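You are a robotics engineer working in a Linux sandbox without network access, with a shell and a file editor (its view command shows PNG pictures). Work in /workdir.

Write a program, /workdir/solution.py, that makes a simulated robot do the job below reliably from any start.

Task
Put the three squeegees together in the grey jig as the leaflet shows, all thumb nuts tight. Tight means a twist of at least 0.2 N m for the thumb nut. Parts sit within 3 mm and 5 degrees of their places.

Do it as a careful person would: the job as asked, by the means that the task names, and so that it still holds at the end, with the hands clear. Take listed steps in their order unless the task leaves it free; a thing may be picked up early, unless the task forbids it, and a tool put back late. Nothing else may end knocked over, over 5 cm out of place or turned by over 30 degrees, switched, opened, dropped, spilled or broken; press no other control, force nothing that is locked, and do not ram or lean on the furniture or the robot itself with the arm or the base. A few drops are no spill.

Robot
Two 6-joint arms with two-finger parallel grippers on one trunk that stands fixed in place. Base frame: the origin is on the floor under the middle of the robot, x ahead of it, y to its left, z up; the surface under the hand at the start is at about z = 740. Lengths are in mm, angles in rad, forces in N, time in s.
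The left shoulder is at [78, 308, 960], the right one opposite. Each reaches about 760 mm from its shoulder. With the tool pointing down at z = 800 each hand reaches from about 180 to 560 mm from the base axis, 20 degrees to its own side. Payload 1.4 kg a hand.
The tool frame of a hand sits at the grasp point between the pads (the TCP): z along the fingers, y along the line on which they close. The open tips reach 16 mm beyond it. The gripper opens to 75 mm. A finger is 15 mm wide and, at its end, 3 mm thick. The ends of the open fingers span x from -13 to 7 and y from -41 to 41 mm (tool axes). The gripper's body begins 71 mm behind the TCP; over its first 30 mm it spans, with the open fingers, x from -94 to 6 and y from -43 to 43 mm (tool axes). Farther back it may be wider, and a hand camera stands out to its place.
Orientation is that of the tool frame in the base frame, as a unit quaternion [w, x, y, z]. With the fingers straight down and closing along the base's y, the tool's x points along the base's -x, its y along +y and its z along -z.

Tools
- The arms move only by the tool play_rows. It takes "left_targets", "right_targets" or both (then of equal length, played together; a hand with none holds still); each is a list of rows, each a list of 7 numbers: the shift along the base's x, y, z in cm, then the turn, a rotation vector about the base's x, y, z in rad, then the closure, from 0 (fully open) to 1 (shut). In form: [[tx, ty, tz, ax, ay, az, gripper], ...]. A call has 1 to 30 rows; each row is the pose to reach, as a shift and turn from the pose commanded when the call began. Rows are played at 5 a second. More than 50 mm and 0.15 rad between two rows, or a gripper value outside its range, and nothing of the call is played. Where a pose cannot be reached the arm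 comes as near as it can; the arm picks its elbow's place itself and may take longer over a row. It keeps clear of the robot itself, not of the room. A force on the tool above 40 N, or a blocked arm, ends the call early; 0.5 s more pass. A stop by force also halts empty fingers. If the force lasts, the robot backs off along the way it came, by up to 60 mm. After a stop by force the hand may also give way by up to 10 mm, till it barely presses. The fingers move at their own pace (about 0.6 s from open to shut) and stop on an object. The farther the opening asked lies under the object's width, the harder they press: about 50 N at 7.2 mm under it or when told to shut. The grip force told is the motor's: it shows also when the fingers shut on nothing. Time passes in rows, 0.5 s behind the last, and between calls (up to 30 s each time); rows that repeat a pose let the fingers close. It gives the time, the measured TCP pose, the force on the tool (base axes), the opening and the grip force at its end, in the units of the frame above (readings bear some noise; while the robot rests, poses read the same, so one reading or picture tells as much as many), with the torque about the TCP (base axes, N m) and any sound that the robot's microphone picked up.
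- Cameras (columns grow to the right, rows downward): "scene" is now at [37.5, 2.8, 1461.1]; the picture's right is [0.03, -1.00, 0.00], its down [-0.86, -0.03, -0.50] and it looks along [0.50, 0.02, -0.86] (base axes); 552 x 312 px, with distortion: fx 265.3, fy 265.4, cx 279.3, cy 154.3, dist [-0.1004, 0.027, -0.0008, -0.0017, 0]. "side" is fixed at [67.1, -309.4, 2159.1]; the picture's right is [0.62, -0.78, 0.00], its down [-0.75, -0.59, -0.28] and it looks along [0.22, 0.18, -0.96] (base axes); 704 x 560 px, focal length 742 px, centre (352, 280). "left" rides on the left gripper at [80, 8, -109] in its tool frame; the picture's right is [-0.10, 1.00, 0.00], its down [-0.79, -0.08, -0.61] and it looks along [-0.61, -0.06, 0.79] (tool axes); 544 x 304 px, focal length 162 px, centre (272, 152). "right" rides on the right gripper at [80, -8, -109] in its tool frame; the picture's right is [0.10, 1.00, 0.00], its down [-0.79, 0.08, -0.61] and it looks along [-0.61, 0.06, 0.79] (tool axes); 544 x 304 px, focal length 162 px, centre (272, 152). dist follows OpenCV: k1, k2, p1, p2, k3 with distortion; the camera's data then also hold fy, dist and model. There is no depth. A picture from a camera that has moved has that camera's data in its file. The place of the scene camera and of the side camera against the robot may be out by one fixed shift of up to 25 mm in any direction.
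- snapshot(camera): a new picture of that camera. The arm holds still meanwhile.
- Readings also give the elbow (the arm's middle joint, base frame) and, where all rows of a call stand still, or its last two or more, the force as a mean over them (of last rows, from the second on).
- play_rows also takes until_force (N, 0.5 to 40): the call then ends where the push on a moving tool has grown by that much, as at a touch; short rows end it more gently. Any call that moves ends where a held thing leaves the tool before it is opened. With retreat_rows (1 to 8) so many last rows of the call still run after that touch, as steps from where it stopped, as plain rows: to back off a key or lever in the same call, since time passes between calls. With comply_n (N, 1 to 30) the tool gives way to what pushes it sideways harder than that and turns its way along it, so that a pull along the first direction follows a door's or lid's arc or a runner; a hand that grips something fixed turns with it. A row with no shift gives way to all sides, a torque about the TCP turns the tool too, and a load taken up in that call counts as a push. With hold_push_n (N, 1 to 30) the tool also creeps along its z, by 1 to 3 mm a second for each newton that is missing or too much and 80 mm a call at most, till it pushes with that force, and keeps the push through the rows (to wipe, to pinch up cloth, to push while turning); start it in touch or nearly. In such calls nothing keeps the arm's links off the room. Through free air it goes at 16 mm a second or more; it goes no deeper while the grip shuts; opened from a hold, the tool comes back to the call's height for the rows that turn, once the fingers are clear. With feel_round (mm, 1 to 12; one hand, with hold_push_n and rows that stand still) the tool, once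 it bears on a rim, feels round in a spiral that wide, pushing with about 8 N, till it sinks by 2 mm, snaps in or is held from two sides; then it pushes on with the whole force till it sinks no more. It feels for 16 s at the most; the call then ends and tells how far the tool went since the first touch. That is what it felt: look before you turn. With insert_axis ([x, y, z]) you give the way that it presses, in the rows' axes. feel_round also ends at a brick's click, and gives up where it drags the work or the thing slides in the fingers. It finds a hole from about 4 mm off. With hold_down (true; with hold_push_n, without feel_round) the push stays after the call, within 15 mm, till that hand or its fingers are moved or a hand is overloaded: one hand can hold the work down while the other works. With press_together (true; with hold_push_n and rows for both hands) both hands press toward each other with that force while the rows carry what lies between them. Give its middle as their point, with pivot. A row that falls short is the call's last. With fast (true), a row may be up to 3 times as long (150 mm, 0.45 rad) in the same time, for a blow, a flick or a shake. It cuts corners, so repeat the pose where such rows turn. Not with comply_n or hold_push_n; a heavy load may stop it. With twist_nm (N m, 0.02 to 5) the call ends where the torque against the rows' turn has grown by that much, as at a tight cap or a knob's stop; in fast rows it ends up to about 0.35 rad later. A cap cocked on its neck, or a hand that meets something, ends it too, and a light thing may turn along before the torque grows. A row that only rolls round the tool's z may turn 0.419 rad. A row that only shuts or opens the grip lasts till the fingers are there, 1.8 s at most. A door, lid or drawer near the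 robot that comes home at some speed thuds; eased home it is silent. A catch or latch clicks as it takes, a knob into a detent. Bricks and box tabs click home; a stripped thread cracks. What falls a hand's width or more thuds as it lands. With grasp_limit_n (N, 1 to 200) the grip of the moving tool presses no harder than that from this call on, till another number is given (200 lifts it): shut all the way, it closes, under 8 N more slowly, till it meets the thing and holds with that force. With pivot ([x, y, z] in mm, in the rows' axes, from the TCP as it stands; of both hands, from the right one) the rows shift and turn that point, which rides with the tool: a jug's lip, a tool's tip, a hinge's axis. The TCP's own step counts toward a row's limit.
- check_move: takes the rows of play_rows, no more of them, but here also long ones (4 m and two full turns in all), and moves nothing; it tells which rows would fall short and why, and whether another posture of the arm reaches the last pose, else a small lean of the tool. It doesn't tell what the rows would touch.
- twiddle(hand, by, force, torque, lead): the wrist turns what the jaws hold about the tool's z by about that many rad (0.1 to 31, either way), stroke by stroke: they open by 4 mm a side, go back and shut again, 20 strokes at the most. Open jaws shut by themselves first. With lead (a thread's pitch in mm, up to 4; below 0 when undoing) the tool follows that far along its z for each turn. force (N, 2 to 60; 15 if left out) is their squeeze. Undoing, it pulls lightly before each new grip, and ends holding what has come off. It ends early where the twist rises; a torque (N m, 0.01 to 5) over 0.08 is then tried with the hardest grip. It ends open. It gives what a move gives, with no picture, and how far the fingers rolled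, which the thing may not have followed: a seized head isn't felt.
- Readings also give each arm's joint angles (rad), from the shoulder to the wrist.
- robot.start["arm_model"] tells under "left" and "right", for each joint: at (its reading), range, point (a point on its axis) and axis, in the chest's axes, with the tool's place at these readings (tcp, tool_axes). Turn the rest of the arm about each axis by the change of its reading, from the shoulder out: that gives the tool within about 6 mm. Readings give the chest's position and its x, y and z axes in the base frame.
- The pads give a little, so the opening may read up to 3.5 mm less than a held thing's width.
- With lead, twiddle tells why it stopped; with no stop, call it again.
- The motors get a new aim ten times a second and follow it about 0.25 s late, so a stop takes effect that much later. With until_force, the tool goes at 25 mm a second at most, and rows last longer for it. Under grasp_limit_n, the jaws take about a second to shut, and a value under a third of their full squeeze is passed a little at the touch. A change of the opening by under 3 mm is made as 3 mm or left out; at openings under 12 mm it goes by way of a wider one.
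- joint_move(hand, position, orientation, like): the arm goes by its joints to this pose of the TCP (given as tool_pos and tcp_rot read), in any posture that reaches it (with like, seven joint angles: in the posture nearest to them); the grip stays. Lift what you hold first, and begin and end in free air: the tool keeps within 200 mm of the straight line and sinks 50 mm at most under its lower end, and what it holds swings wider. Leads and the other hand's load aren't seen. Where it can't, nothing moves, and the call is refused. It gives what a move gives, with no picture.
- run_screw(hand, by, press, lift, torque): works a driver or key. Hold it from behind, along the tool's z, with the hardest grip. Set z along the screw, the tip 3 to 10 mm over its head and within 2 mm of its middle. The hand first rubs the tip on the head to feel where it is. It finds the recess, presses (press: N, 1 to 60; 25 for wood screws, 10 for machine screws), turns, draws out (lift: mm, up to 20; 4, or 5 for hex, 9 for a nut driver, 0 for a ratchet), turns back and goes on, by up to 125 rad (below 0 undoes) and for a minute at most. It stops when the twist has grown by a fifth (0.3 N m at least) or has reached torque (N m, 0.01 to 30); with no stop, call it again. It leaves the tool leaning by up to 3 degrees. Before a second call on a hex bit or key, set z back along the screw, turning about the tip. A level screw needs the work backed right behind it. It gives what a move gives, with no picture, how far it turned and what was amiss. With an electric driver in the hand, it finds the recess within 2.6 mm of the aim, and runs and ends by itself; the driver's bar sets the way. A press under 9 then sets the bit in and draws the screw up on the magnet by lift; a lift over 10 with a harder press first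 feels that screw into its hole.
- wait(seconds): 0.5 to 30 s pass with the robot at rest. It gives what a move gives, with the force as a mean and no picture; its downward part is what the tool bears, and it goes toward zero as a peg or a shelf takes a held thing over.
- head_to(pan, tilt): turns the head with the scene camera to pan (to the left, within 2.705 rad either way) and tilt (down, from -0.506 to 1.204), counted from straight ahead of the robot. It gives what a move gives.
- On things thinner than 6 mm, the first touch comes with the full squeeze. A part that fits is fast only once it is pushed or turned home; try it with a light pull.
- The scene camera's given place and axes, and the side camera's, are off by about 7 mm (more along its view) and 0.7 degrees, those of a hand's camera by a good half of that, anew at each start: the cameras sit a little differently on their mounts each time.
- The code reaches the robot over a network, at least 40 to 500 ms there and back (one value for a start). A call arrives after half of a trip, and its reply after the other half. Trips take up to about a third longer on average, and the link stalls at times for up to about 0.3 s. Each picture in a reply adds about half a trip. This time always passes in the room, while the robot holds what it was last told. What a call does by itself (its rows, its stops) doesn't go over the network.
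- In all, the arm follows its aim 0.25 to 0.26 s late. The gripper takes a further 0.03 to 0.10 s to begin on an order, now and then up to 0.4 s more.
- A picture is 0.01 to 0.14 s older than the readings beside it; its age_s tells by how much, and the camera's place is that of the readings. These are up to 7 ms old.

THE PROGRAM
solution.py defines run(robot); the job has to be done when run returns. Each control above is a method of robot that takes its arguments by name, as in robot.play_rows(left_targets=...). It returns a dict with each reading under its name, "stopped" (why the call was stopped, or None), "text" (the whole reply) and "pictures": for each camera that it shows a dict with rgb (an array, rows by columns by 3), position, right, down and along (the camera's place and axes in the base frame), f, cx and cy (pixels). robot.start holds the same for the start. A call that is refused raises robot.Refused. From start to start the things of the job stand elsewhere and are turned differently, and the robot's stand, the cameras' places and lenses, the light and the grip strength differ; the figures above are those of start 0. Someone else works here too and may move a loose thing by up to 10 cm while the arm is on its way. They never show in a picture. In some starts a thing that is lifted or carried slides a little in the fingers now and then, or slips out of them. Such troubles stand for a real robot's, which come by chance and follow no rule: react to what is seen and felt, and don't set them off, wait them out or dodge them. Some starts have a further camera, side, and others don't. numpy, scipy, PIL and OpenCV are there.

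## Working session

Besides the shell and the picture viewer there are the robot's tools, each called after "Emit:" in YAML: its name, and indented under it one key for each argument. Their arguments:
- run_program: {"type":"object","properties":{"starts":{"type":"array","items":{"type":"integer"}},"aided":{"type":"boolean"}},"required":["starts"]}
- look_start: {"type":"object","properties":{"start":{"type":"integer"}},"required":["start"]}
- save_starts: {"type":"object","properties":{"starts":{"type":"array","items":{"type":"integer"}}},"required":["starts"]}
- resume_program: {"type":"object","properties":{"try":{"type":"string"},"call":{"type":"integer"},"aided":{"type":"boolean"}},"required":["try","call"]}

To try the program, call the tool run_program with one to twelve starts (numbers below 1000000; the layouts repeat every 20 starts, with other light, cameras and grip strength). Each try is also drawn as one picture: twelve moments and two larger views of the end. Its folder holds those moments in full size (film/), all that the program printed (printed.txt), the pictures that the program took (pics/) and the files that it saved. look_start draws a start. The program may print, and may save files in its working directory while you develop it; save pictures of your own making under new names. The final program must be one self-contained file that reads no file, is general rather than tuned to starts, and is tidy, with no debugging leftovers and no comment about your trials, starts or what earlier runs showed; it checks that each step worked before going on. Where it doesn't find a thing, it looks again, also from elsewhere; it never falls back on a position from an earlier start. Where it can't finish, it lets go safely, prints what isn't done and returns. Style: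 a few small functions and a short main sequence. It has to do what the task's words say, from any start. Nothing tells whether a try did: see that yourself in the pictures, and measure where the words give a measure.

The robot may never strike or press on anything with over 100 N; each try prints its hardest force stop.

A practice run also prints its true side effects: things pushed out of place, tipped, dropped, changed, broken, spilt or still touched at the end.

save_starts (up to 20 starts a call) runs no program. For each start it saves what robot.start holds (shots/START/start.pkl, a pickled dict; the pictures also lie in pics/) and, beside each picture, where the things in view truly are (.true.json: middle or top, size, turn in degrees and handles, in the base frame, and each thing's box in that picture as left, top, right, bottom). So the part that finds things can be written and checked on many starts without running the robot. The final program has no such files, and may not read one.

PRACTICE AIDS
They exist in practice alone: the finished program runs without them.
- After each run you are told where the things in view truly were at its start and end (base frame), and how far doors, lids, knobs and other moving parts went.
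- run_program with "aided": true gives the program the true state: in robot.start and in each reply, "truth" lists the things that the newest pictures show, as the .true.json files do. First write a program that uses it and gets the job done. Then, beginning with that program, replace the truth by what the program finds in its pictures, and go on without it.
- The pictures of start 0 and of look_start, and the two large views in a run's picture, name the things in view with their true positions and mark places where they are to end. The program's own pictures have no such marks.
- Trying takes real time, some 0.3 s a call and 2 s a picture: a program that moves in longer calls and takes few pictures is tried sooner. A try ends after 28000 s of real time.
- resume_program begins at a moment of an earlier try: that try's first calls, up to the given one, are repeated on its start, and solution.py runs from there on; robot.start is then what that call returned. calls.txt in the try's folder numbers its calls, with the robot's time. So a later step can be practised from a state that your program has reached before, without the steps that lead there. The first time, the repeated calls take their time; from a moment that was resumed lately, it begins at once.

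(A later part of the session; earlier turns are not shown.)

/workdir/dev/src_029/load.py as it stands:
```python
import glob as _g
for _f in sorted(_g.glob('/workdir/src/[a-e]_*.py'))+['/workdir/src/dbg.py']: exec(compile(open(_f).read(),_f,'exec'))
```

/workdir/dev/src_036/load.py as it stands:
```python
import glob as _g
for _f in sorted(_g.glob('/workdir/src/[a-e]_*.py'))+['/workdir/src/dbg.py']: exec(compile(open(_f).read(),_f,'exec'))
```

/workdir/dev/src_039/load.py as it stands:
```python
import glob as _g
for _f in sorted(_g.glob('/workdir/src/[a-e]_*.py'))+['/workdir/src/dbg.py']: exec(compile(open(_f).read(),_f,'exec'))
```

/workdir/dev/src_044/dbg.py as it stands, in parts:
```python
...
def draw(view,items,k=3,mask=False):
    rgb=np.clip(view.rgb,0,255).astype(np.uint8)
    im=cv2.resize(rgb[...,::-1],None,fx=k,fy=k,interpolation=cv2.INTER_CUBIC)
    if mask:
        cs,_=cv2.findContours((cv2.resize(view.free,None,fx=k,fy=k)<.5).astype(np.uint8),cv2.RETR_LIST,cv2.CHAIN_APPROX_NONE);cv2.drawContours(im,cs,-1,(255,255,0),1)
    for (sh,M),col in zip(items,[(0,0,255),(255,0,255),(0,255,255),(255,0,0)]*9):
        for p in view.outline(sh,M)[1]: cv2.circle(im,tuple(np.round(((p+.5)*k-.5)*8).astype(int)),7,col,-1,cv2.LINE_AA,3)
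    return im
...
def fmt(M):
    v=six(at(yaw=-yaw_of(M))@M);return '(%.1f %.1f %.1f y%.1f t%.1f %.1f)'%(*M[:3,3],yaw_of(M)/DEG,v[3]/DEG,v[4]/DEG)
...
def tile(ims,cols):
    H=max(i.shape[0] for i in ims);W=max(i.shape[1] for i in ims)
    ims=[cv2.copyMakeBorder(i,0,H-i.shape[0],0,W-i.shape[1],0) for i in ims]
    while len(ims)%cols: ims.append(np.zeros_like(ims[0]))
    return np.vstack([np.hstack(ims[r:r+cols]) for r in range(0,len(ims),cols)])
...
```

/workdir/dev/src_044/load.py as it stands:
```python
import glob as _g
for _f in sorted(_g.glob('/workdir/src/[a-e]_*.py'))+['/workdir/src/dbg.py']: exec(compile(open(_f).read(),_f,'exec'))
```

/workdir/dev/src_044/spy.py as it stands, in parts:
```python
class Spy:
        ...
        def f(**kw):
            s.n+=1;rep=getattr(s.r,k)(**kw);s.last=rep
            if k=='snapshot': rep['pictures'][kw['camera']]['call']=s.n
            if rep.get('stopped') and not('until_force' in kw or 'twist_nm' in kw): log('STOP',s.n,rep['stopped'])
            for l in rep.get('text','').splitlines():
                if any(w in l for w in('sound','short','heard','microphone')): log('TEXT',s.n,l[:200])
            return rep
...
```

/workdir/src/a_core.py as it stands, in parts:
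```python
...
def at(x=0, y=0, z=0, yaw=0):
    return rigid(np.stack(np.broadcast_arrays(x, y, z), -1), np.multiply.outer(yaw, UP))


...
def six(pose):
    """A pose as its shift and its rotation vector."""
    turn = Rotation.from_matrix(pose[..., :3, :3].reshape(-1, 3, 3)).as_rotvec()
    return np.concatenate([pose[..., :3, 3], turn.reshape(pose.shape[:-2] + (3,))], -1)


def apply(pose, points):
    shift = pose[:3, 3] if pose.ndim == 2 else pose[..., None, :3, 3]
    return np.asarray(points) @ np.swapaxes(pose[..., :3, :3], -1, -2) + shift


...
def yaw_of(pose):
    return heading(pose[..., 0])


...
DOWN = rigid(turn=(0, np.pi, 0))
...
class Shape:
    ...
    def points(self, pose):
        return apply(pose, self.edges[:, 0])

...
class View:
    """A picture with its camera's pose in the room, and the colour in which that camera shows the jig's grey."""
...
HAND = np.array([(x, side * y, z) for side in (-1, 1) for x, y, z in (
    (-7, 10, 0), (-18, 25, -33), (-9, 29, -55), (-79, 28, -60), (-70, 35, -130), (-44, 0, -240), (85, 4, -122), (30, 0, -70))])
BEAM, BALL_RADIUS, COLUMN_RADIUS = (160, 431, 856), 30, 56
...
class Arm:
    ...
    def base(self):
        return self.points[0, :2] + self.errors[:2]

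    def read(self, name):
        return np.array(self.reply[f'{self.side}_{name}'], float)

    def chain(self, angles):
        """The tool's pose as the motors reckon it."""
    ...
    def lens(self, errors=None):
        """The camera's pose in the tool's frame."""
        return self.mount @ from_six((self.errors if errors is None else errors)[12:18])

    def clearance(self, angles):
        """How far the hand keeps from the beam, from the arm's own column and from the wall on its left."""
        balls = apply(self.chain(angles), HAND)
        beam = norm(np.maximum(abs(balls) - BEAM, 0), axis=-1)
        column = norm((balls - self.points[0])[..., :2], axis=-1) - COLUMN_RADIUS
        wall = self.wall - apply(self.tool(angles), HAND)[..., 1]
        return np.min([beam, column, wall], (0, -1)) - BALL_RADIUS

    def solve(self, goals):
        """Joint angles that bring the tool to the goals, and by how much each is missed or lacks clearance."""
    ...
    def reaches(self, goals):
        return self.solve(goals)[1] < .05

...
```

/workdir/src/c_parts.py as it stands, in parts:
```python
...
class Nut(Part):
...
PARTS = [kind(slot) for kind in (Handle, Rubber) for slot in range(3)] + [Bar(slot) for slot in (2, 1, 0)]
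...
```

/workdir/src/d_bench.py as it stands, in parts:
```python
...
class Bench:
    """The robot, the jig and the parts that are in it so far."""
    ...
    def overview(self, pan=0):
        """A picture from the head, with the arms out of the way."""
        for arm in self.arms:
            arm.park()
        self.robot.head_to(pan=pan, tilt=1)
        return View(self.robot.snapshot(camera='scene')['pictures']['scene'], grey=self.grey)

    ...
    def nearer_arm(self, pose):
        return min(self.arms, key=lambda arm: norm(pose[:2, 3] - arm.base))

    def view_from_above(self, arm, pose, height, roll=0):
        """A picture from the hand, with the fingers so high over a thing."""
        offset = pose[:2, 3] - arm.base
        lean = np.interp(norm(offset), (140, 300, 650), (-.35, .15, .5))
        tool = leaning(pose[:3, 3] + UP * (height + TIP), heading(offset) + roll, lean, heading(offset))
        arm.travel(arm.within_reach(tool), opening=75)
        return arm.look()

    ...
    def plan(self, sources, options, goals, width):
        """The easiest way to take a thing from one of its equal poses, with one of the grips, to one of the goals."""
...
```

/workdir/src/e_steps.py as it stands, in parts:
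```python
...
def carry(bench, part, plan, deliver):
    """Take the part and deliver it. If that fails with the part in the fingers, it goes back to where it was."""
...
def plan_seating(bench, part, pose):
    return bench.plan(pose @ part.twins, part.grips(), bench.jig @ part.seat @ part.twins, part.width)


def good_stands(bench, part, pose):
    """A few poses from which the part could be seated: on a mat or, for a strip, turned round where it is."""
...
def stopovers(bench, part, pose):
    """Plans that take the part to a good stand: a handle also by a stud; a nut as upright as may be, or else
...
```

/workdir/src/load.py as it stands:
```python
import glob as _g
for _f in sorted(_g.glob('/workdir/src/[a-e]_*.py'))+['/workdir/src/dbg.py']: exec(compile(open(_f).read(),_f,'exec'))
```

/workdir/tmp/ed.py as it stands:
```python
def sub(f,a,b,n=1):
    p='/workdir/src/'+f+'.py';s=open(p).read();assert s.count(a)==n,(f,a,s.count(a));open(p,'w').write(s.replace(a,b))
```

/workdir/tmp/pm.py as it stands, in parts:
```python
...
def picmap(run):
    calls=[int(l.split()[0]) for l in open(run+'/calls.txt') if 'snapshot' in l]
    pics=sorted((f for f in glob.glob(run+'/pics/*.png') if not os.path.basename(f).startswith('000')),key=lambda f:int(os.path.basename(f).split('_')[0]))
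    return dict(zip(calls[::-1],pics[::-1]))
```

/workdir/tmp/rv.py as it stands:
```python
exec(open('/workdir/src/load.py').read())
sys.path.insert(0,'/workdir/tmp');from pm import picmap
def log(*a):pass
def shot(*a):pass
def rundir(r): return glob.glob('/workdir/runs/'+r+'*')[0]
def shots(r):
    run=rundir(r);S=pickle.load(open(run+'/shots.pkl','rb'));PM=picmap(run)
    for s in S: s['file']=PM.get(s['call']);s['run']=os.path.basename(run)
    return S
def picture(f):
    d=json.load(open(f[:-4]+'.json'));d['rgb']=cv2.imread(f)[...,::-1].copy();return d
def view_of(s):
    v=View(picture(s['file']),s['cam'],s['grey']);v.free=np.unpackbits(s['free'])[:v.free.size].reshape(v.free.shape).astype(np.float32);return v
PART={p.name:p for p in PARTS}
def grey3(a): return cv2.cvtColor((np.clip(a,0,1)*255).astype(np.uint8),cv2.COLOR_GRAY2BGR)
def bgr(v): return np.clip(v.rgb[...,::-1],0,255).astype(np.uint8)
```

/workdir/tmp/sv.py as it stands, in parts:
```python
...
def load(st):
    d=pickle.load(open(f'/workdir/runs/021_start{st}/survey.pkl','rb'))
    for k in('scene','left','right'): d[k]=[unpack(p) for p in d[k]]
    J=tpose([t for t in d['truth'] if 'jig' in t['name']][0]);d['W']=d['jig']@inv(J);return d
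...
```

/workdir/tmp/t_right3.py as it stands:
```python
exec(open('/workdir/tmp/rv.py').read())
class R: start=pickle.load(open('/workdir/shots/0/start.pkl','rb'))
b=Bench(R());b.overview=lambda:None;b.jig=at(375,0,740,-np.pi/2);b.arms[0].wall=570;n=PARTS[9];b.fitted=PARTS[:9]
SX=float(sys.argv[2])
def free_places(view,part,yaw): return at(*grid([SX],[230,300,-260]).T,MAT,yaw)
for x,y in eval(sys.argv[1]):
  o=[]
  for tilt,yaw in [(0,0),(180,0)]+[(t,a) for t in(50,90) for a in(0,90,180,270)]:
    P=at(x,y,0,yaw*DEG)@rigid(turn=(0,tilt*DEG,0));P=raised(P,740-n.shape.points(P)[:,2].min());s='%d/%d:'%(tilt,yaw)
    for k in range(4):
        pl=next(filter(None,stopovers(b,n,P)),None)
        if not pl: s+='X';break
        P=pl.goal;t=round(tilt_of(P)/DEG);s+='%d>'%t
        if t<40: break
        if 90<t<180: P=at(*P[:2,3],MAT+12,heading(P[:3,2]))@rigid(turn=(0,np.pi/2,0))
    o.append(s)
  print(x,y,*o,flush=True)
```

View /workdir/tmp/m.png

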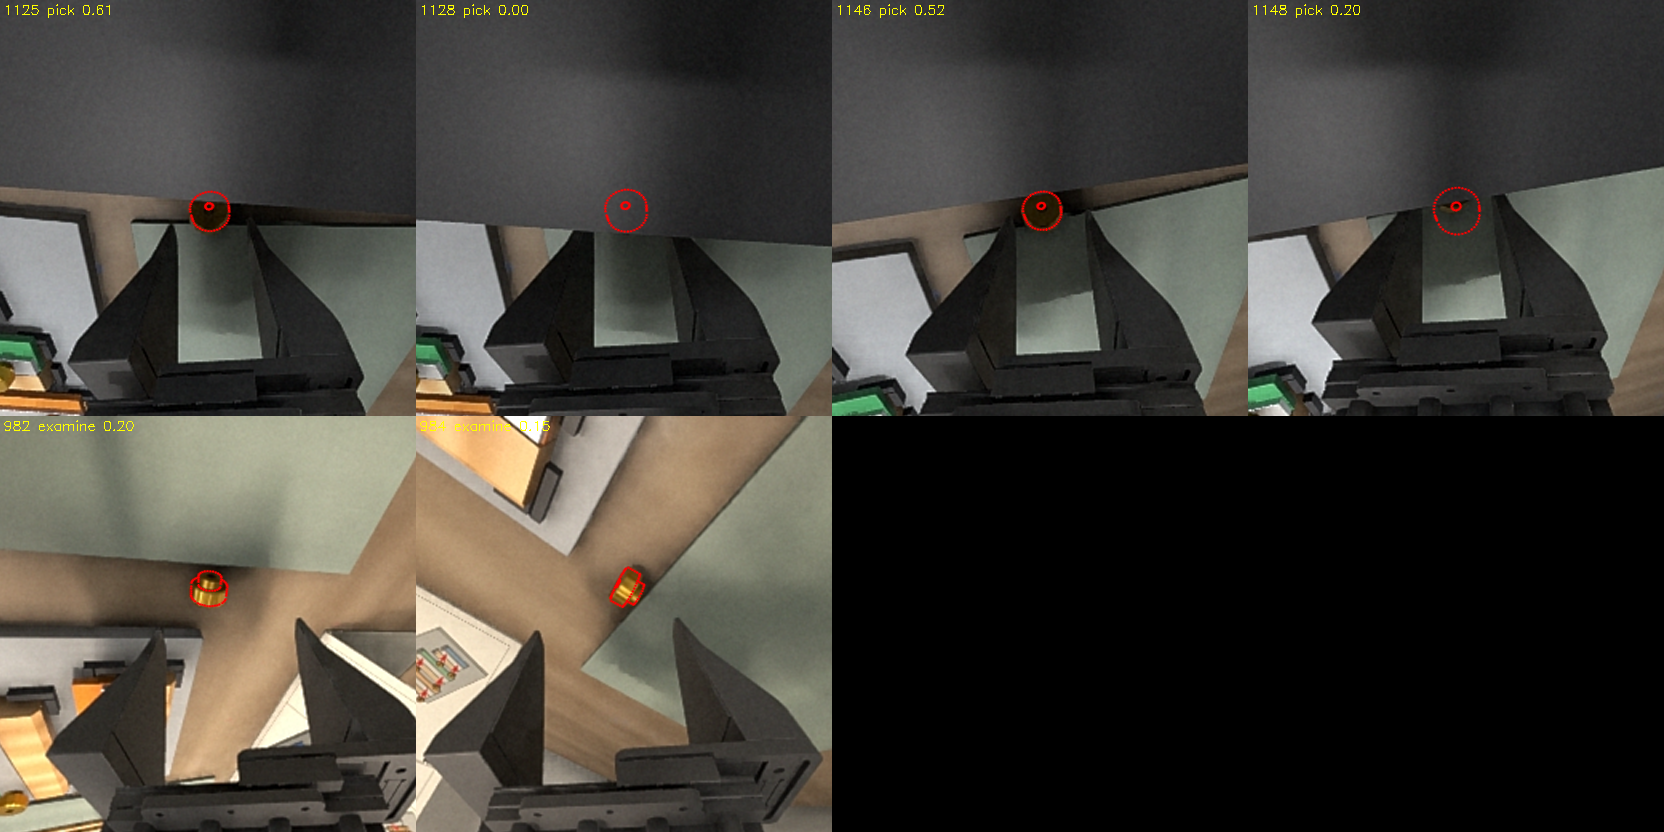

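```bash
cd /workdir && cat >> tmp/rv.py <<'E'
def bench_of(r,call):
    d=rundir(r);ck=max(c for c in(int(f.split('_')[-1][:-4]) for f in glob.glob(d+'/state_*.pkl')) if c<=call)
    st=pickle.load(open(d+'/state_%d.pkl'%ck,'rb'))
    class R: start=st['start']
    b=Bench(R);b.jig,b.home,b.grey=st['jig'],st['home'],st['grey'];b.fitted=[PARTS[i] for i in st['fitted']]
    for a,s,w in zip(b.arms,st['arms'],st['walls']): a.errors=s[0];a.wall=w
    PM=picmap(d);f=PM[max(c for c in PM if c<=call and 'scene' in PM[c])];b.overview=lambda pan=0:View(picture(f),grey=b.grey)
    return b
E
cat > tmp/t1.py <<'E'
exec(open('/workdir/tmp/rv.py').read())
b=bench_of('046_start506',986);n=PARTS[14];P=[s for s in shots('046_start506') if s['call']==984][0]['pose']
for p in free_places(b.overview(),n,yaw_of(b.jig)):
    pl=plan_seating(b,n,p);print(p[:2,3],pl and (pl.arm.side,round(pl.effort,2)))
print(good_stands(b,n,P)[:,:2,3]);print([pl and pl.effort for pl in stopovers(b,n,P)])
E
python3 tmp/t1.py; awk '/^CHECKPOINT 722/{f=1} f' runs/046_start502/log.txt | head -24 | cut -c1-200;  grep -E "^(== .*jig|jig| plan jig)" runs/046_start505/log.txt | awk '{k=$5; if(k!=p||$1!="jig")print; p=k}' | cut -c1-150 | (head -12; echo ...; tail -12)
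```

```text
[327. 350.] ('left', np.float64(0.85))
[331. 294.] ('left', np.float64(0.85))
[331. 316.] ('left', np.float64(0.85))
[335. 240.] ('left', np.float64(0.85))
[335. 262.] ('left', np.float64(0.85))
[339. 214.] ('left', np.float64(0.85))
[ 465. -242.] ('right', np.float64(0.06))
[ 353. -232.] ('right', np.float64(0.06))
[ 393. -236.] ('right', np.float64(0.06))
[ 431. -238.] ('right', np.float64(0.06))
[ 501. -246.] ('right', np.float64(0.06))
[ 523. -248.] ('right', np.float64(0.06))
[[ 465. -242.]
 [ 501. -246.]
 [ 523. -248.]]
[None, None, None, None, None, None, None, None, None]
CHECKPOINT 722
== place medium squeegee's right nut t 1365.1
jig (377.1 95.1 740.0 y-91.6 t0.1 0.0) 0.76
  beyond 5.5
  spotted (200.0 274.0 749.0 y0.0 t0.0 0.0)
STOP 728 stopped in row 14 (left hand): the arm was blocked (arm near the robot's body); the commanded pose is now the measured one
TROUBLE stopped in row 14 (left hand): the arm was blocked (arm near the robot's body); the commanded pose is now the measured one
== place medium squeegee's right nut t 1380.3
jig (377.1 95.1 740.0 y-91.6 t0.1 0.0) 0.76
  beyond 5.4
  spotted (200.0 274.0 749.0 y0.0 t0.0 0.0)
TEXT 734 left hand out of reach, approached as far as the arm can: row 13 (row 13: the arm would meet the robot's body; short by 7.0 mm and 0.052 rad)
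   ~735 examine medium squeegee's right nut 0.16 [6.1 1.2 3.7 | 122.0 10.7 -122.0] (206.1 275.2 752.7 y-170.0 t-0.0 90.0)
   ~737 examine medium squeegee's right nut 0.13 [6.1 1.2 3.7 | 122.0 10.7 -122.0] (206.1 275.2 752.7 y-170.0 t-0.0 90.0)
 plan medium squeegee's right nut left 26 (195.4 273.3 760.9 y10.0 t0.0 15.0) (309.0 324.0 761.0 y-68.6 t-0.0 -90.0) (305.0 334.1 769.2 y-68.6 t0.0 15.0) 0.63
   ~742 pick medium squeegee's right nut 0.54 [-3.1 0.1 -2.2 | -0.3 -0.1 -0.0] 
   settled 3 [0.43 0.09 2.31]
   ~746 pick medium squeegee's right nut 0.57 [4.0 -0.6 1.1 | -0.9 0.3 -0.0] 
   settled 2 [-0.02 -0.18  0.62]
   ~749 pick medium squeegee's right nut 0.56 [4.5 0.2 1.7 | -0.2 -0.1 -0.0] 
  lowered [0.4 -1.1 -0.1 | -0.0 0.1 -0.0] [0.6 0.2 0.4] False
  gripped 24.5
STOP 753 stopped in row 1 (left hand): the held thing left the tool; the commanded pose is now the measured one
TROUBLE stopped in row 1 (left hand): the held thing left the tool; the commanded pose is now the measured one
jig (454.2 121.9 740.0 y92.0 t-0.0 -0.0) 0.99
== fetch_jig t 90.1
jig (454.3 121.9 740.0 y92.0 t-0.0 -0.0) 0.99
 plan jig left 28 (335.5 15.1 773.0 y-88.0 t0.0 0.0) (355.0 121.9 740.0 y92.0 t-0.0 -0.0) (236.2 15.1 773.0 y-88.0 t0.0 0.0) 2.57
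== fetch_jig t 125.6
jig (367.8 111.4 740.0 y86.5 t-0.1 -0.0) 0.99
 plan jig right 28 (238.9 12.6 772.8 y86.5 t-0.1 -0.0) (355.0 111.4 740.0 y86.5 t-0.1 -0.0) (226.2 12.6 772.8 y86.5 t-0.1 -0.0) 2.67
== fetch_jig t 152.2
jig (360.0 111.0 740.0 y85.3 t-0.1 -0.0) 0.99
jig (360.1 111.2 740.0 y85.4 t-0.1 -0.0) 0.91
jig (360.3 111.3 740.0 y85.3 t-0.1 0.0) 0.83
jig (360.8 111.3 740.0 y85.2 t-0.0 0.0) 0.8
...
```

```bash
cd /workdir && grep -E "^ *(727|728|733|734)\b" runs/046_start502/calls.txt | cut -c1-200; cat > tmp/t1.py <<'E'
exec(open('/workdir/tmp/rv.py').read())
class Fake:
    def __init__(s,b): s.b=b
def emulate(b):
    for a in b.arms:
        a.cur=a.solve(at(260, a.base[1] + 145 * np.sign(a.base[1]), 960) @ DOWN)[0];a.angles=lambda a=a:a.cur
        def go(*goals,a=a,pace=35,**k):
            path=[a.cur]
            for angles,miss in zip(*a.solve(np.array(goals))):
                trial=a.chain(np.linspace(path[-1],angles,9));moves=six(inv(trial[:-1])@trial[1:])*8
                rows=max(norm(moves[:,:3],axis=1).max()/pace,max(*norm(moves[:,3:],axis=1),*abs(angles-path[-1]))/.14)
                path+=list(np.linspace(path[-1],angles,int(rows)+2)[1:])
            P=np.array(path);B=apply(a.chain(P),HAND);beam=norm(np.maximum(abs(B)-BEAM,0),axis=-1)-30;col=norm((B-a.points[0])[...,:2],axis=-1)-86
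            for k in range(max(len(P)-6,0),len(P)): print('  row',k,fmt(a.chain(P[k])@DOWN),'beam %.0f'%beam[k].min(),HAND[beam[k].argmin()],'col %.0f'%col[k].min(),HAND[col[k].argmin()],B[k][col[k].argmin()].astype(int))
            a.cur=path[-1]
        a.go=go;a.look=lambda:None
for r,c,p in(('046_start502',728,(200,274)),('046_start509',641,(222,408))):
  b=bench_of(r,c);emulate(b)
  for roll in Nut.view_rolls: print(r,roll);b.view_from_above(b.arms[0],at(*p,749),45,roll)
E
python3 tmp/t1.py; grep -A4 "^CHECKPOINT 633" runs/046_start509/log.txt | tail -1; grep -B3 -A3 "TEXT 362" runs/046_start502/log.txt | cut -c1-180; cat src/x_body.py
```

```text
727 1376.7 s snapshot
728 1380.3 s play_rows
733 1388.8 s snapshot
734 1392.5 s play_rows
046_start502 -0.9599310885968813
  row 9 (248.1 312.5 854.7 y-41.4 t-13.2 7.8) beam 57 [ -7 -10   0] col 84 [  85   -4 -122] [212 375 984]
  row 10 (237.8 301.1 844.8 y-46.7 t-14.4 8.5) beam 46 [ -7 -10   0] col 80 [  85   -4 -122] [211 367 975]
  row 11 (226.4 291.2 835.4 y-52.0 t-15.6 9.2) beam 33 [ -7 -10   0] col 75 [  85   -4 -122] [209 360 966]
  row 12 (213.4 283.0 835.7 y-57.3 t-16.8 9.9) beam 19 [ -7 -10   0] col 66 [ -7 -10   0] [209 271 837]
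  row 13 (200.2 276.5 836.1 y-62.6 t-18.0 10.6) beam 5 [ -7 -10   0] col 53 [ -7 -10   0] [195 265 837]
  row 14 (200.1 276.6 814.1 y-62.6 t-18.0 10.6) beam 5 [ -7 -10   0] col 53 [ -7 -10   0] [195 265 815]
046_start502 0.9599310885968813
  row 15 (192.3 272.2 836.8 y25.0 t7.6 14.0) beam 5 [-7 10  0] col 22 [  85    4 -122] [149 238 975]
  row 16 (194.6 271.9 836.8 y31.3 t9.6 13.7) beam 6 [-7 10  0] col 34 [  85    4 -122] [157 229 974]
  row 17 (197.3 271.7 837.2 y37.8 t11.5 13.8) beam 7 [-7 10  0] col 46 [  85    4 -122] [167 222 974]
  row 18 (200.3 271.9 837.4 y44.3 t13.4 13.6) beam 9 [-7 10  0] col 54 [-7 10  0] [198 283 838]
  row 19 (203.6 272.4 837.4 y50.8 t15.4 13.3) beam 11 [-7 10  0] col 56 [-7 10  0] [200 284 838]
  row 20 (203.5 272.4 815.4 y50.8 t15.4 13.3) beam 11 [-7 10  0] col 56 [-7 10  0] [200 284 816]
046_start509 -0.9599310885968813
  row 3 (247.5 439.3 903.1 y-10.6 t-2.5 2.1) beam 74 [ -7 -10   0] col 104 [  85   -4 -122] [ 168  455 1028]
  row 4 (242.6 432.3 876.8 y-14.1 t-4.4 3.4) beam 60 [ -7 -10   0] col 104 [  85   -4 -122] [ 168  456 1003]
  row 5 (235.0 424.1 851.8 y-17.6 t-6.3 4.6) beam 49 [ -7 -10   0] col 102 [  85   -4 -122] [166 455 979]
  row 6 (224.6 414.9 829.1 y-21.0 t-8.1 5.8) beam 35 [ 30   0 -70] col 98 [  85   -4 -122] [161 453 958]
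  row 7 (211.6 405.1 828.9 y-24.5 t-10.0 6.9) beam 24 [ -7 -10   0] col 92 [  85   -4 -122] [155 449 959]
  row 8 (211.7 405.0 806.9 y-24.5 t-10.0 6.9) beam 14 [ 30   0 -70] col 91 [  85   -4 -122] [155 449 937]
046_start509 0.9599310885968813
  row 15 (206.0 400.3 828.9 y61.9 t6.0 6.9) beam 8 [-18  25 -33] col 40 [  85    4 -122] [180 334 959]
  row 16 (207.9 401.7 828.8 y68.1 t7.2 6.8) beam 7 [-18  25 -33] col 50 [  85    4 -122] [192 332 959]
  row 17 (209.8 403.5 828.8 y74.3 t8.2 6.9) beam 7 [-18  25 -33] col 62 [  85    4 -122] [203 332 959]
  row 18 (211.8 405.8 828.7 y80.6 t9.3 6.9) beam 7 [-18  25 -33] col 74 [  85    4 -122] [215 334 959]
  row 19 (213.7 408.5 828.6 y86.8 t10.5 6.8) beam 7 [-18  25 -33] col 86 [  85    4 -122] [228 337 958]
  row 20 (213.8 408.3 806.5 y86.8 t10.5 6.8) beam 7 [-18  25 -33] col 86 [  85    4 -122] [228 337 936]
  spotted (220.0 334.0 749.0 y0.0 t0.0 0.0)
  spotted (232.0 -190.0 749.0 y90.0 t0.0 0.0)
   ~361 examine short bar 0.91 [5.1 2.8 6.2 | -2.1 -2.0 1.2] (229.2 -184.9 755.2 y91.2 t-2.1 -2.0)
 plan short bar right 22 (229.2 -186.9 770.2 y91.2 t-0.0 -0.0) (272.2 98.1 770.9 y-91.6 t0.0 0.0) (272.1 96.1 785.9 y88.4 t-0.0 -0.0) 0.08
TEXT 362 right hand out of reach, approached as far as the arm can: row 15 (row 15: the arm would meet the robot's body; short by 10.0 mm and 0.0 rad)
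   ~363 pick short bar 0.82 [-1.7 0.2 0.4 | -0.0 0.2 -0.5] 
   settled 3 [-0.23  0.39  1.96]
   ~367 pick short bar 0.85 [0.3 -0.3 0.4 | -0.0 0.3 0.0] 
def rows_to(arm,G):
    s=arm.chain(arm.aim);return np.c_[(G[:,:3,3]-s[:3,3])/10,six(G@inv(s))[:,3:],np.full(len(G),arm.closure)].tolist()
def run(robot):
    b=Bench(robot);a=b.arms[0];st=pickle.load(open('/workdir/runs/039_start318/state_452.pkl','rb'));a.errors=st['arms'][0][0]
    for k in range(4):
        b.view_from_above(a,at(306,384,749),45,55*DEG);b.overview();time.sleep(6*(k%2))
        print('parked',(a.angles()-a.aim)/DEG,a.read('contact_force'))
        try: a.travel(at(305.8,393.7,795.5,90*DEG)@rigid(turn=(0,35*DEG,0))@DOWN,opening=40)
        except Trouble as e: print(k,e,a.angles()/DEG,a.read('contact_force'),a.read('elbow'))
    a.errors=a.errors*0;a.travel(at(380,300,860)@DOWN,opening=40);out=[];rng=np.random.default_rng(1)
    for k in range(900):
        h,roll,lean,tw,z=rng.uniform([-80*DEG,-115*DEG,0,0,760],[60*DEG,115*DEG,45*DEG,2*np.pi,880])
        if k%2: tw=h+np.pi+rng.normal()*.8
        G=np.array([leaning((*(a.base+r*np.array([np.cos(h),np.sin(h)])),z),h+roll,lean,tw) for r in np.arange(360,79,-10)])
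        try: r=robot.check_move(left_targets=rows_to(a,G)).get('left hand would fall short','')
        except robot.Refused as e: r='REF '+str(e)
        out.append((G,r))
    pickle.dump((robot.start['arm_model'],out),open('cm.pkl','wb'))
```

```bash
cd /workdir && cd tmp && python3 - <<'E'
from ed import sub
sub('a_core',"(30, 0, -70))","(48, 0, -70))")
sub('a_core','''as far as it takes."""''','''as far as it takes, with room for wide open fingers."""''')
sub('a_core',"        return goals[self.reaches(goals).argmax()]\n","        angles, miss = self.solve(goals)\n        return goals[((miss < .05) & (self.clearance(angles) > 18)).argmax()]\n")
sub('c_parts',"pattern, [yaw], 6))))","pattern, [yaw], 16))))")
sub('e_steps',"    plans = sorted(plans, key=lambda plan: plan.effort + norm(plan.source - pose) / 300)\n",
"    arm = bench.nearer_arm(pose)\n    plans = sorted(plans, key=lambda plan: (bench.nearer_arm(plan.source) is not arm, plan.effort + norm(plan.source - pose) / 300))\n")
sub('e_steps',"""    if plan := next(filter(None, stopovers(bench, part, pose)), None):
        carry(bench, part, plan, set_down)
""","""    if plans := list(filter(None, stopovers(bench, part, pose))):
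        carry(bench, part, min(plans, key=lambda plan: max(plan.effort, 4)), set_down)      # the first fairly easy one
""")
E
cd ..; grep -n within_reach src/[a-e]*.py | cut -c1-140; (python3 tmp/t_right3.py "[(209,330),(199,391),(193,273)]" 309 > tmp/o1 & python3 tmp/t_right3.py "[(211,216),(203,273),(209,402)]" 309 > tmp/o2; wait; cat tmp/o1 tmp/o2); cat > tmp/t1.py <<'E'
exec(open('/workdir/tmp/rv.py').read())
for r,c in(('046_start506',984),('046_start509',1120)):
  b=bench_of(r,c+2);n=PARTS[14];P=[s for s in shots(r) if s['call']==c][0]['pose'];t=time.time()
  for pl in filter(None,stopovers(b,n,P)): print(round(pl.effort,2),fmt(pl.source@pl.grip@DOWN),fmt(pl.goal))
  print(time.time()-t)
E
python3 tmp/t1.py
```

```text
src/a_core.py:418:    def within_reach(self, goal):
src/a_core.py:465:        way = np.array([self.within_reach(pose) for pose in upright @ from_six(np.linspace(leans[0], leans[-1], 7))])
src/b_cal.py:99:        arm.go(arm.within_reach(leaning(place[:3, 3], outward + roll, lean * DEG, outward + inward * towards)), opening=75)
src/d_bench.py:66:        arm.travel(arm.within_reach(tool), opening=75)
209 330 0/0:0> 180/0:180>105>20> 50/0:0> 50/90:0> 50/180:50>0> 50/270:0> 90/0:30> 90/90:30> 90/180:90>20> 90/270:30>
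199 391 0/0:0> 180/0:180>105>20> 50/0:0> 50/90:X 50/180:X 50/270:X 90/0:30> 90/90:X 90/180:X 90/270:X
193 273 0/0:X 180/0:180>105>20> 50/0:0> 50/90:X 50/180:X 50/270:X 90/0:30> 90/90:X 90/180:X 90/270:X
211 216 0/0:0> 180/0:180>105>20> 50/0:0> 50/90:0> 50/180:50>0> 50/270:0> 90/0:30> 90/90:30> 90/180:90>20> 90/270:50>0>
203 273 0/0:0> 180/0:180>105>20> 50/0:0> 50/90:30> 50/180:50>0> 50/270:30> 90/0:30> 90/90:30> 90/180:X 90/270:30>
209 402 0/0:0> 180/0:180>105>20> 50/0:0> 50/90:0> 50/180:50>0> 50/270:0> 90/0:30> 90/90:50>0> 90/180:90>20> 90/270:30>
1.54 (530.0 165.1 762.8 y-80.0 t-0.0 5.0) (355.0 230.0 754.3 y65.0 t-0.0 50.0)
0.3 (529.9 165.8 762.6 y-80.0 t-0.0 -0.0) (355.0 230.0 761.0 y-85.0 t0.0 90.0)
0.39 (529.7 166.5 762.4 y-80.0 t-0.0 -5.0) (355.0 230.0 771.4 y95.0 t-142.8 -0.0)
0.45 (529.6 167.2 762.1 y-80.0 t-0.0 -10.0) (355.0 230.0 772.3 y95.0 t-147.4 -0.0)
18.665751218795776
1.3 (229.3 223.9 764.0 y10.0 t0.0 20.0) (309.0 222.0 754.3 y55.1 t0.0 -50.0)
0.7 (229.3 223.9 764.0 y10.0 t0.0 20.0) (309.0 222.0 761.0 y55.1 t0.0 -90.0)
1.19 (230.0 224.0 763.9 y10.0 t0.0 25.0) (309.0 222.0 771.4 y-124.9 t142.8 -0.0)
1.41 (230.0 224.0 763.9 y10.0 t0.0 25.0) (309.0 222.0 772.3 y-124.9 t147.4 -0.0)
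18.840445041656494
```

```bash
cd /workdir && cat > tmp/t1.py <<'E'
exec(open('/workdir/tmp/rv.py').read())
ims=[]
for r in('046_start502','046_start509','045_start409'):
  for s in shots(r):
    if s['tag']=='pick' and 'nut' in s['name'] and s['pose'][0,3]<260 and not(r[-3:]=='509' and s['call']>1150):
        b=bench_of(r,s['call']);a=b.arms[0];tool=s['cam']@inv(a.lens());ang=a.solve(tool)[0];C=a.chain(ang)
        d=lambda p:norm(np.maximum(abs(apply(C,p))-BEAM,0))
        print(r[-3:],s['call'],round(s['share'],2),fmt(C@DOWN),'sight %.0f %.0f cam %.0f'%(d([30,0,-70]),d([48,0,-70]),d([85,0,-122])))
        v=view_of(s);im=draw(v,[(PARTS[9].shape,s['pose'])],2)[160:400,420:680].copy();cv2.putText(im,'%s %d'%(r[-3:],s['call']),(2,14),0,.5,(0,255,255));ims.append(im)
cv2.imwrite('/workdir/tmp/m.png',tile(ims,7))
E
python3 tmp/t1.py
```

```text
502 403 0.84 (225.6 324.9 802.8 y1.5 t-2.5 3.3) sight 44 29 cam 73
502 405 0.81 (227.3 325.2 786.7 y1.1 t-2.5 2.9) sight 41 23 cam 57
502 742 0.54 (201.3 273.7 808.0 y12.7 t-0.6 18.2) sight 45 38 cam 94
502 746 0.57 (199.7 272.7 783.4 y11.3 t-1.2 18.4) sight 33 19 cam 70
502 749 0.56 (199.5 272.0 782.7 y10.4 t-1.2 19.0) sight 34 19 cam 70
502 995 0.59 (229.0 259.0 794.8 y92.2 t18.0 -12.7) sight 92 93 cam 116
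502 998 0.56 (227.2 256.2 780.5 y92.2 t17.9 -12.7) sight 90 91 cam 111
502 1000 0.56 (227.1 253.5 780.3 y92.0 t17.9 -12.7) sight 90 91 cam 110
509 647 0.54 (200.3 330.3 803.3 y-3.9 t-2.9 11.3) sight 33 26 cam 83
509 651 0.5 (202.2 330.9 779.4 y4.0 t-0.7 13.7) sight 30 12 cam 62
509 654 0.49 (202.6 332.5 778.3 y5.4 t-0.1 14.0) sight 30 13 cam 61
509 963 1.0 (195.3 404.1 804.3 y-25.4 t-7.0 8.7) sight 31 25 cam 82
509 967 0.67 (201.3 406.8 778.9 y-0.5 t-1.5 13.4) sight 28 11 cam 61
509 1125 0.61 (215.9 217.1 793.1 y6.5 t-0.4 3.2) sight 31 16 cam 64
509 1128 0.0 (213.5 216.1 778.3 y6.5 t-0.2 3.7) sight 28 10 cam 50
509 1146 0.52 (214.3 212.0 791.6 y-0.3 t12.3 4.8) sight 31 14 cam 61
509 1148 0.2 (214.6 212.4 776.9 y-0.3 t12.3 4.7) sight 30 12 cam 47
409 390 0.81 (195.4 397.1 806.5 y-32.5 t-7.4 8.9) sight 34 28 cam 84
409 394 0.62 (202.3 404.5 780.5 y-8.9 t-1.6 13.5) sight 30 13 cam 63
409 397 0.75 (202.3 406.0 778.8 y-4.3 t-0.2 14.6) sight 31 14 cam 62
409 908 0.65 (193.6 328.2 828.7 y31.4 t6.2 10.5) sight 52 51 cam 107
409 912 0.55 (201.2 330.5 783.0 y11.8 t1.1 13.6) sight 29 13 cam 66
409 916 0.51 (203.2 333.5 779.4 y7.4 t0.0 13.5) sight 30 13 cam 62
409 1072 0.59 (216.3 218.0 792.2 y6.9 t-0.6 3.4) sight 32 16 cam 63
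409 1075 0.52 (214.3 215.7 776.2 y7.3 t-0.5 3.5) sight 29 11 cam 47
409 1077 0.52 (213.4 213.8 776.8 y7.4 t-0.4 3.5) sight 28 10 cam 48
```

View /workdir/tmp/m.png

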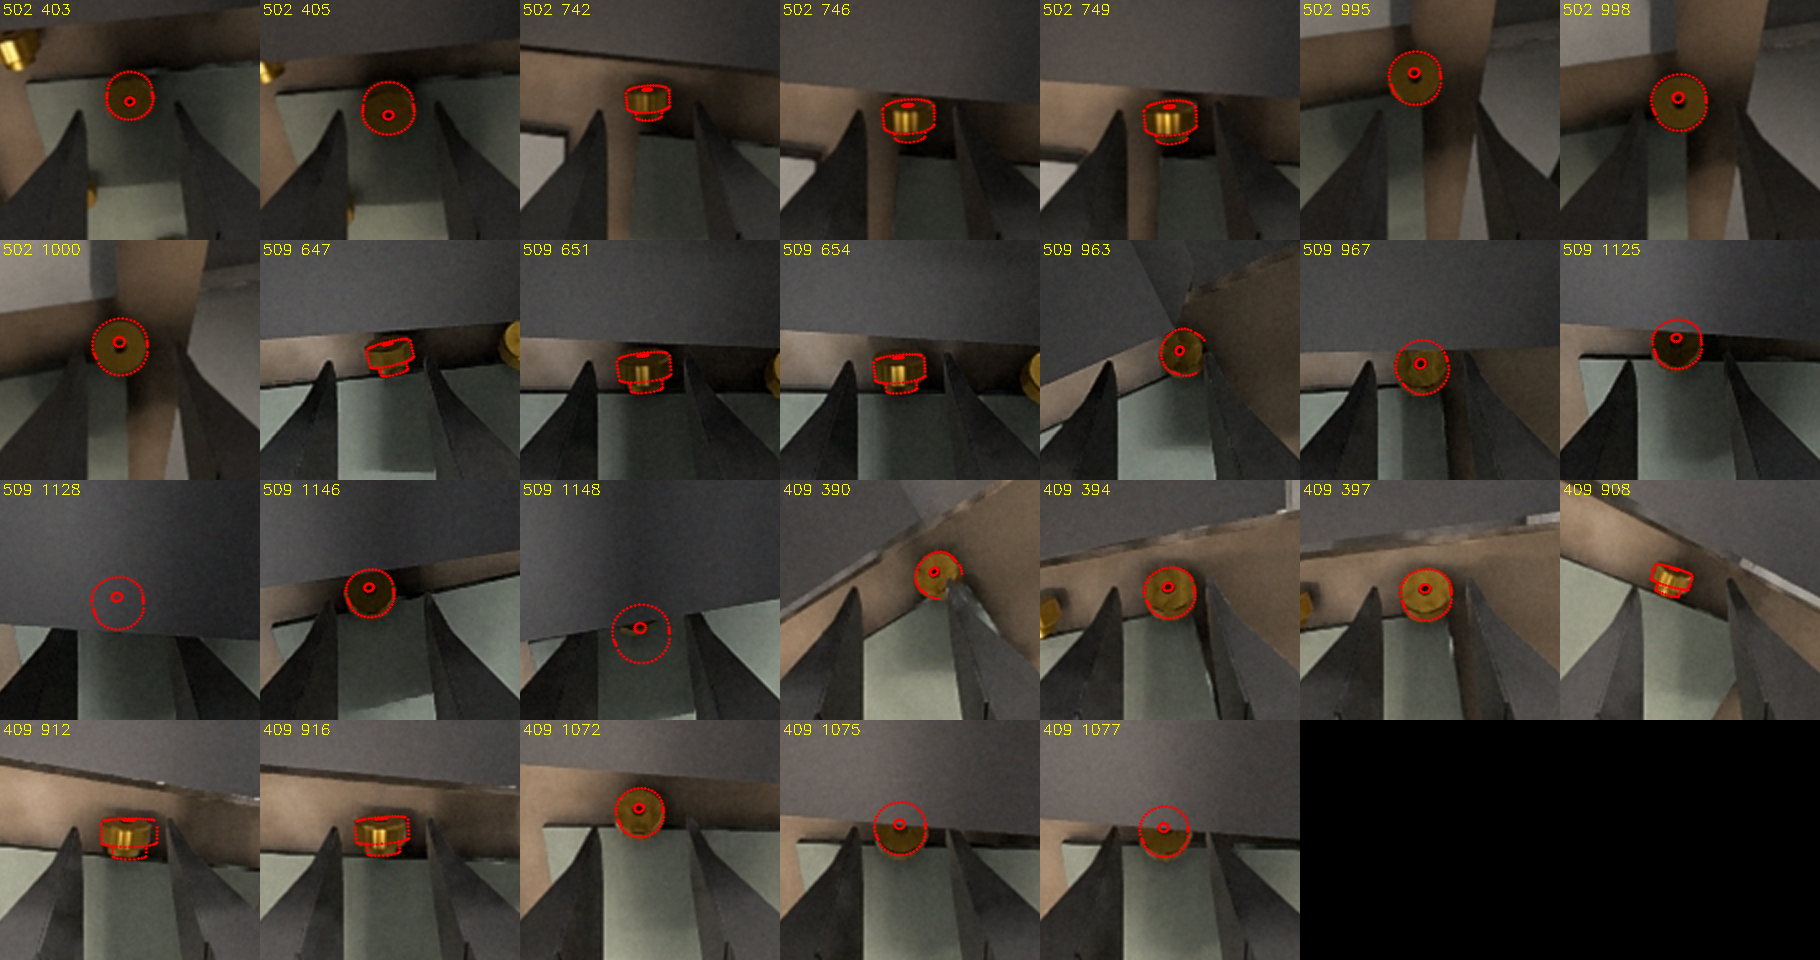

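```bash
cd /workdir && sed -i 's/(48, 0, -70))/(38, 0, -70))/' src/a_core.py && (python3 tmp/t_right3.py "[(199,391),(193,273),(188,273)]" 309 > tmp/o1 & python3 tmp/t_right3.py "[(197,273),(199,330)]" 309 > tmp/o2; python3 tmp/t_sim.py 2 5 9 19 >> tmp/o2; wait; cat tmp/o1 tmp/o2); awk '/^CHECKPOINT 156/{f=1} f' runs/046_start512/log.txt | sed -n 14,44p | cut -c1-200; grep -B7 "not where it was" runs/046_start5{01,12,17}/log.txt | cut -c15-200 | grep -v -E "beyond|jig \("; grep -B12 "do not get down" runs/046_start517/log.txt | cut -c1-200
```

```text
199 391 0/0:0> 180/0:180>105>20> 50/0:0> 50/90:X 50/180:50>0> 50/270:X 90/0:30> 90/90:X 90/180:90>20> 90/270:X
193 273 0/0:0> 180/0:180>105>20> 50/0:0> 50/90:X 50/180:X 50/270:X 90/0:30> 90/90:X 90/180:X 90/270:X
188 273 0/0:0> 180/0:180>105>20> 50/0:0> 50/90:X 50/180:X 50/270:X 90/0:30> 90/90:X 90/180:X 90/270:X
197 273 0/0:0> 180/0:180>105>20> 50/0:0> 50/90:X 50/180:50>0> 50/270:X 90/0:30> 90/90:X 90/180:90>20> 90/270:X
199 330 0/0:0> 180/0:180>105>20> 50/0:0> 50/90:X 50/180:50>0> 50/270:X 90/0:30> 90/90:X 90/180:90>20> 90/270:X
2 375 lh:1.5l lr:1.5r 2s
5 355 lh:stop6(2.8)>0.1l sr:stop42(0.4)>2.5r mr:pull55/l15>0.9r lr:pull80/l25>0.4r 4s
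9 375 1s
19 375 lh:stop6(1.9)>1.5l lr:pull77/l15>0.3r 3s
  lowered [-0.6 0.5 1.1 | -0.0 -0.3 0.1] [-0.1 -0.7 -0.6] False
  gripped 29.5
STOP 179 stopped in row 4 (left hand): the held thing left the tool; the commanded pose is now the measured one
TROUBLE stopped in row 4 (left hand): the held thing left the tool; the commanded pose is now the measured one
== place long handle t 260.2
TROUBLE a place is out of the left arm's reach
== place long handle t 261.5
jig (373.0 97.5 740.0 y-92.7 t-0.1 -0.1) 0.79
  beyond 7.5
  spotted (405.0 406.0 749.0 y87.3 t0.0 0.0)
   ~185 examine long handle 0.1 [-5.8 -19.3 21.5 | 2.8 2.0 -178.5] (424.0 399.3 770.5 y-91.3 t-1.3 1.8)
  spotted (544.0 458.0 749.0 y93.0 t0.0 0.0)
   ~190 examine long handle 0.75 [7.8 -6.8 2.5 | -0.3 0.6 178.0] (550.4 466.1 751.5 y-89.0 t0.4 0.2)
 plan long handle left 30 (563.4 463.3 777.3 y-89.0 t0.0 30.0) (405.0 406.0 749.0 y87.3 t0.0 0.0) (392.2 409.6 774.7 y87.3 t-0.0 30.0) 2.87
   ~195 pick long handle 0.71 [1.3 2.6 0.1 | -0.1 -0.9 0.2] 
   settled 1 [-0.09 -0.06  1.22]
   ~197 pick long handle 0.7 [0.5 0.7 1.7 | 0.2 -0.3 -0.0] 
  lowered [0.2 -0.1 0.7 | -0.0 0.3 -0.1] [-1.1  0.2  0.3] False
  gripped 29.3
  lowered [-2.7 -0.6 7.7 | 0.4 -0.3 -0.1] [-1.2  0.5  2.3] True
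== place long handle t 309.6
jig (373.0 97.5 740.0 y-92.7 t-0.1 -0.1) 0.79
  beyond 7.5
  spotted (405.0 406.0 749.0 y87.3 t0.0 0.0)
   ~211 examine long handle 0.65 [5.9 -2.6 1.7 | 0.4 -0.5 0.1] (407.9 411.7 750.7 y87.4 t0.4 -0.5)
 plan long handle left 30 (394.8 410.3 776.7 y87.4 t0.0 -0.0) (472.9 92.8 755.8 y-92.7 t-0.1 -0.1) (486.1 94.2 781.7 y-92.7 t-0.1 -0.1) 0.15
   ~213 pick long handle 0.64 [0.4 1.2 -0.8 | 0.4 -0.5 0.0] 
   settled 1 [ 0.47 -0.61  0.94]
   ~215 pick long handle 0.68 [-7.4 0.7 2.3 | 0.8 -1.3 0.1] 
   settled 1 [-0.11 -0.16 -0.49]
   ~217 pick long handle 0.69 [6.5 -0.8 -1.5 | -0.4 1.2 -0.3] 
501/log.txt-  spotted (326.0 242.0 749.0 y0.0 t0.0 0.0)
501/log.txt-   ~847 examine medium squeegee's right nut 0.15 [-0.5 14.2 0.9 | 46.7 46.7 -80.9] (325.5 256.2 749.9 y-90.0 t0.0 60.0)
501/log.txt-   ~849 examine medium squeegee's right nut 0.26 [-0.5 14.2 0.9 | 46.7 46.7 -80.9] (325.5 256.2 749.9 y-90.0 t0.0 60.0)
501/log.txt- plan medium squeegee's right nut left 26 (325.5 246.5 763.7 y-90.0 t-0.0 15.0) (309.0 310.0 749.8 y20.0 t0.0 10.0) (304.9 308.5 766.0 y20.0 t0.0 -35.0) 1.45
501/log.txt-   ~854 pick medium squeegee's right nut 0.44 [-2.9 -0.0 0.6 | 0.6 -0.1 0.0] 
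501/log.txt:TROUBLE the medium squeegee's right nut is not where it was

512/log.txt-  spotted (242.0 304.0 749.0 y0.0 t0.0 0.0)
512/log.txt-   ~495 examine short squeegee's left nut 0.18 [2.5 3.1 6.5 | -137.9 0.0 115.7] (244.5 307.1 755.5 y-0.0 t137.9 0.0)
512/log.txt-   ~497 examine short squeegee's left nut 0.15 [2.5 3.1 6.5 | -137.9 0.0 115.7] (244.5 307.1 755.5 y-0.0 t137.9 0.0)
512/log.txt- plan short squeegee's left nut left 26 (233.1 307.1 761.8 y-0.0 t0.0 10.0) (389.0 318.0 761.0 y77.9 t-0.0 -90.0) (386.9 308.1 769.2 y77.9 t-0.0 20.0) 0.67
512/log.txt-   ~502 pick short squeegee's left nut 0.45 [11.9 -0.4 2.4 | -0.2 0.9 0.0] 
512/log.txt-   settled 1 [-0.65  0.59  0.01]
512/log.txt-   ~504 pick short squeegee's left nut 0.38 [13.2 2.3 4.6 | -0.2 0.6 -0.0] 
512/log.txt:TROUBLE the short squeegee's left nut is not where it was

517/log.txt-  spotted (457.0 354.0 754.3 y-66.9 t-0.0 50.0)
517/log.txt-   ~795 examine short squeegee's right nut 0.16 [-33.5 -31.6 -23.3 | -44.9 37.7 16.3] (412.5 377.8 765.0 y-20.0 t0.0 90.0)
517/log.txt-   ~797 examine short squeegee's right nut 0.11 [-33.5 -31.6 -23.3 | -44.9 37.7 16.3] (412.5 377.8 765.0 y-20.0 t0.0 90.0)
517/log.txt- plan short squeegee's right nut left 26 (423.6 371.5 772.8 y-13.1 t16.2 23.9) (475.0 316.0 752.3 y0.0 t0.0 30.0) (474.3 316.0 767.2 y0.0 t0.0 -35.0) 1.95
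517/log.txt-   ~802 pick short squeegee's right nut 0.49 [2.7 -0.5 0.2 | 0.7 0.2 0.0] 
517/log.txt-   settled 3 [-1.25 -0.21 -0.92]
517/log.txt-   ~806 pick short squeegee's right nut 0.38 [0.9 -0.6 -0.1 | 0.7 0.4 0.0] 
517/log.txt:TROUBLE the short squeegee's right nut is not where it was
   ~181 seated medium handle 0.91 [0.0 -0.0 0.0 | -0.2 -0.2 -0.0] 
CHECKPOINT 182
== place long handle t 258.6
jig (380.2 -6.6 740.0 y-93.4 t0.0 0.0) 0.87
  beyond 4.5
  spotted (670.0 324.0 749.0 y126.0 t0.0 0.0)
   ~190 examine long handle 0.7 [3.1 -4.6 1.0 | -0.4 -0.2 0.1] (671.9 329.2 750.0 y126.1 t-0.4 -0.2)
 plan long handle left 30 (637.7 354.0 776.0 y126.1 t-0.0 25.0) (535.0 294.0 749.0 y86.6 t0.0 0.0) (524.4 334.9 775.0 y86.6 t-0.0 25.0) 2.87
   ~196 pick long handle 0.82 [0.4 1.2 0.8 | -0.4 -0.1 -0.1] 
   settled 1 [-0.65  0.3   0.7 ]
   ~198 pick long handle 0.82 [-0.2 0.9 -0.1 | 0.0 -0.0 -0.0] 
  lowered [-6.4 -1.4 10.6 | -0.4 0.4 -0.2] [-0.4 -0.3  1.3] True
TROUBLE the fingers do not get down to the long handle
== place long handle t 296.7
jig (380.2 -6.6 740.0 y-93.4 t0.0 0.0) 0.86
  beyond 4.5
  spotted (670.0 324.0 749.0 y126.0 t0.0 0.0)
   ~208 examine long handle 0.71 [4.2 -6.2 2.3 | -0.5 -0.2 -0.0] (672.6 331.1 751.3 y126.0 t-0.5 -0.2)
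 plan long handle left 30 (638.4 356.0 777.3 y126.0 t-0.0 25.0) (535.0 294.0 749.0 y86.6 t0.0 0.0) (524.4 334.9 775.0 y86.6 t-0.0 25.0) 4.58
   ~214 pick long handle 0.81 [-0.9 2.7 -0.7 | -0.4 -0.4 -0.3] 
   settled 3 [ 1.06  0.66 -0.04]
   ~218 pick long handle 0.84 [-0.6 0.5 0.9 | 0.2 0.2 -0.1] 
   settled 3 [-0.68  0.66  0.26]
   ~222 pick long handle 0.81 [0.9 -0.8 0.8 | 0.0 0.0 0.2] 
  lowered [-6.2 -0.0 8.6 | -0.4 0.7 -0.3] [-0.6 -0.3 -0.1] True
TROUBLE the fingers do not get down to the long handle
== place long handle t 338.5
jig (380.2 -6.6 740.0 y-93.4 t0.0 0.0) 0.86
  beyond 4.5
  spotted (668.0 326.0 749.0 y123.0 t0.0 0.0)
   ~232 examine long handle 0.69 [0.8 -7.1 2.8 | -0.5 -0.1 1.4] (673.6 330.5 751.8 y124.4 t-0.5 -0.1)
 plan long handle left 30 (660.7 326.3 777.3 y124.4 t0.0 35.0) (535.0 294.0 749.0 y86.6 t0.0 0.0) (522.3 298.6 774.4 y86.6 t0.0 35.0) 3.55
   ~238 pick long handle 0.82 [-0.1 3.3 -0.6 | 0.1 -0.1 -0.2] 
   settled 3 [0.84 0.56 0.71]
   ~242 pick long handle 0.79 [-1.0 -0.0 1.2 | -0.1 0.1 -0.1] 
  lowered [-5.7 -1.3 7.8 | -0.1 0.3 -0.3] [-1.2 -0.6  0.7] True
TROUBLE the fingers do not get down to the long handle
--
jig (380.2 -6.6 740.0 y-93.4 t0.0 0.0) 0.86
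  beyond 4.5
  spotted (670.0 326.0 749.0 y123.0 t0.0 0.0)
   ~252 examine long handle 0.7 [1.6 -5.8 2.1 | -0.6 0.1 -0.0] (674.0 330.5 751.1 y123.0 t-0.6 0.1)
 plan long handle left 30 (640.3 358.5 776.5 y123.0 t-0.0 35.0) (535.0 294.0 749.0 y86.6 t0.0 0.0) (524.5 336.5 774.4 y86.6 t-0.0 35.0) 6.72
   ~258 pick long handle 0.8 [-0.6 4.2 -0.4 | 0.0 -0.3 -0.1] 
   settled 3 [ 0.76 -0.18  2.36]
   ~262 pick long handle 0.78 [-1.5 0.0 -0.7 | -0.1 0.3 -0.8] 
   settled 3 [ 2.08 -0.22  2.37]
   ~266 pick long handle 0.8 [-1.7 0.1 -1.2 | 0.0 -0.2 -1.4] 
   settled 3 [1.87 0.2  2.53]
  lowered [-13.7 -3.3 15.3 | -0.4 2.3 -1.1] [0.3 0.2 1. ] True
TROUBLE the fingers do not get down to the long handle
```

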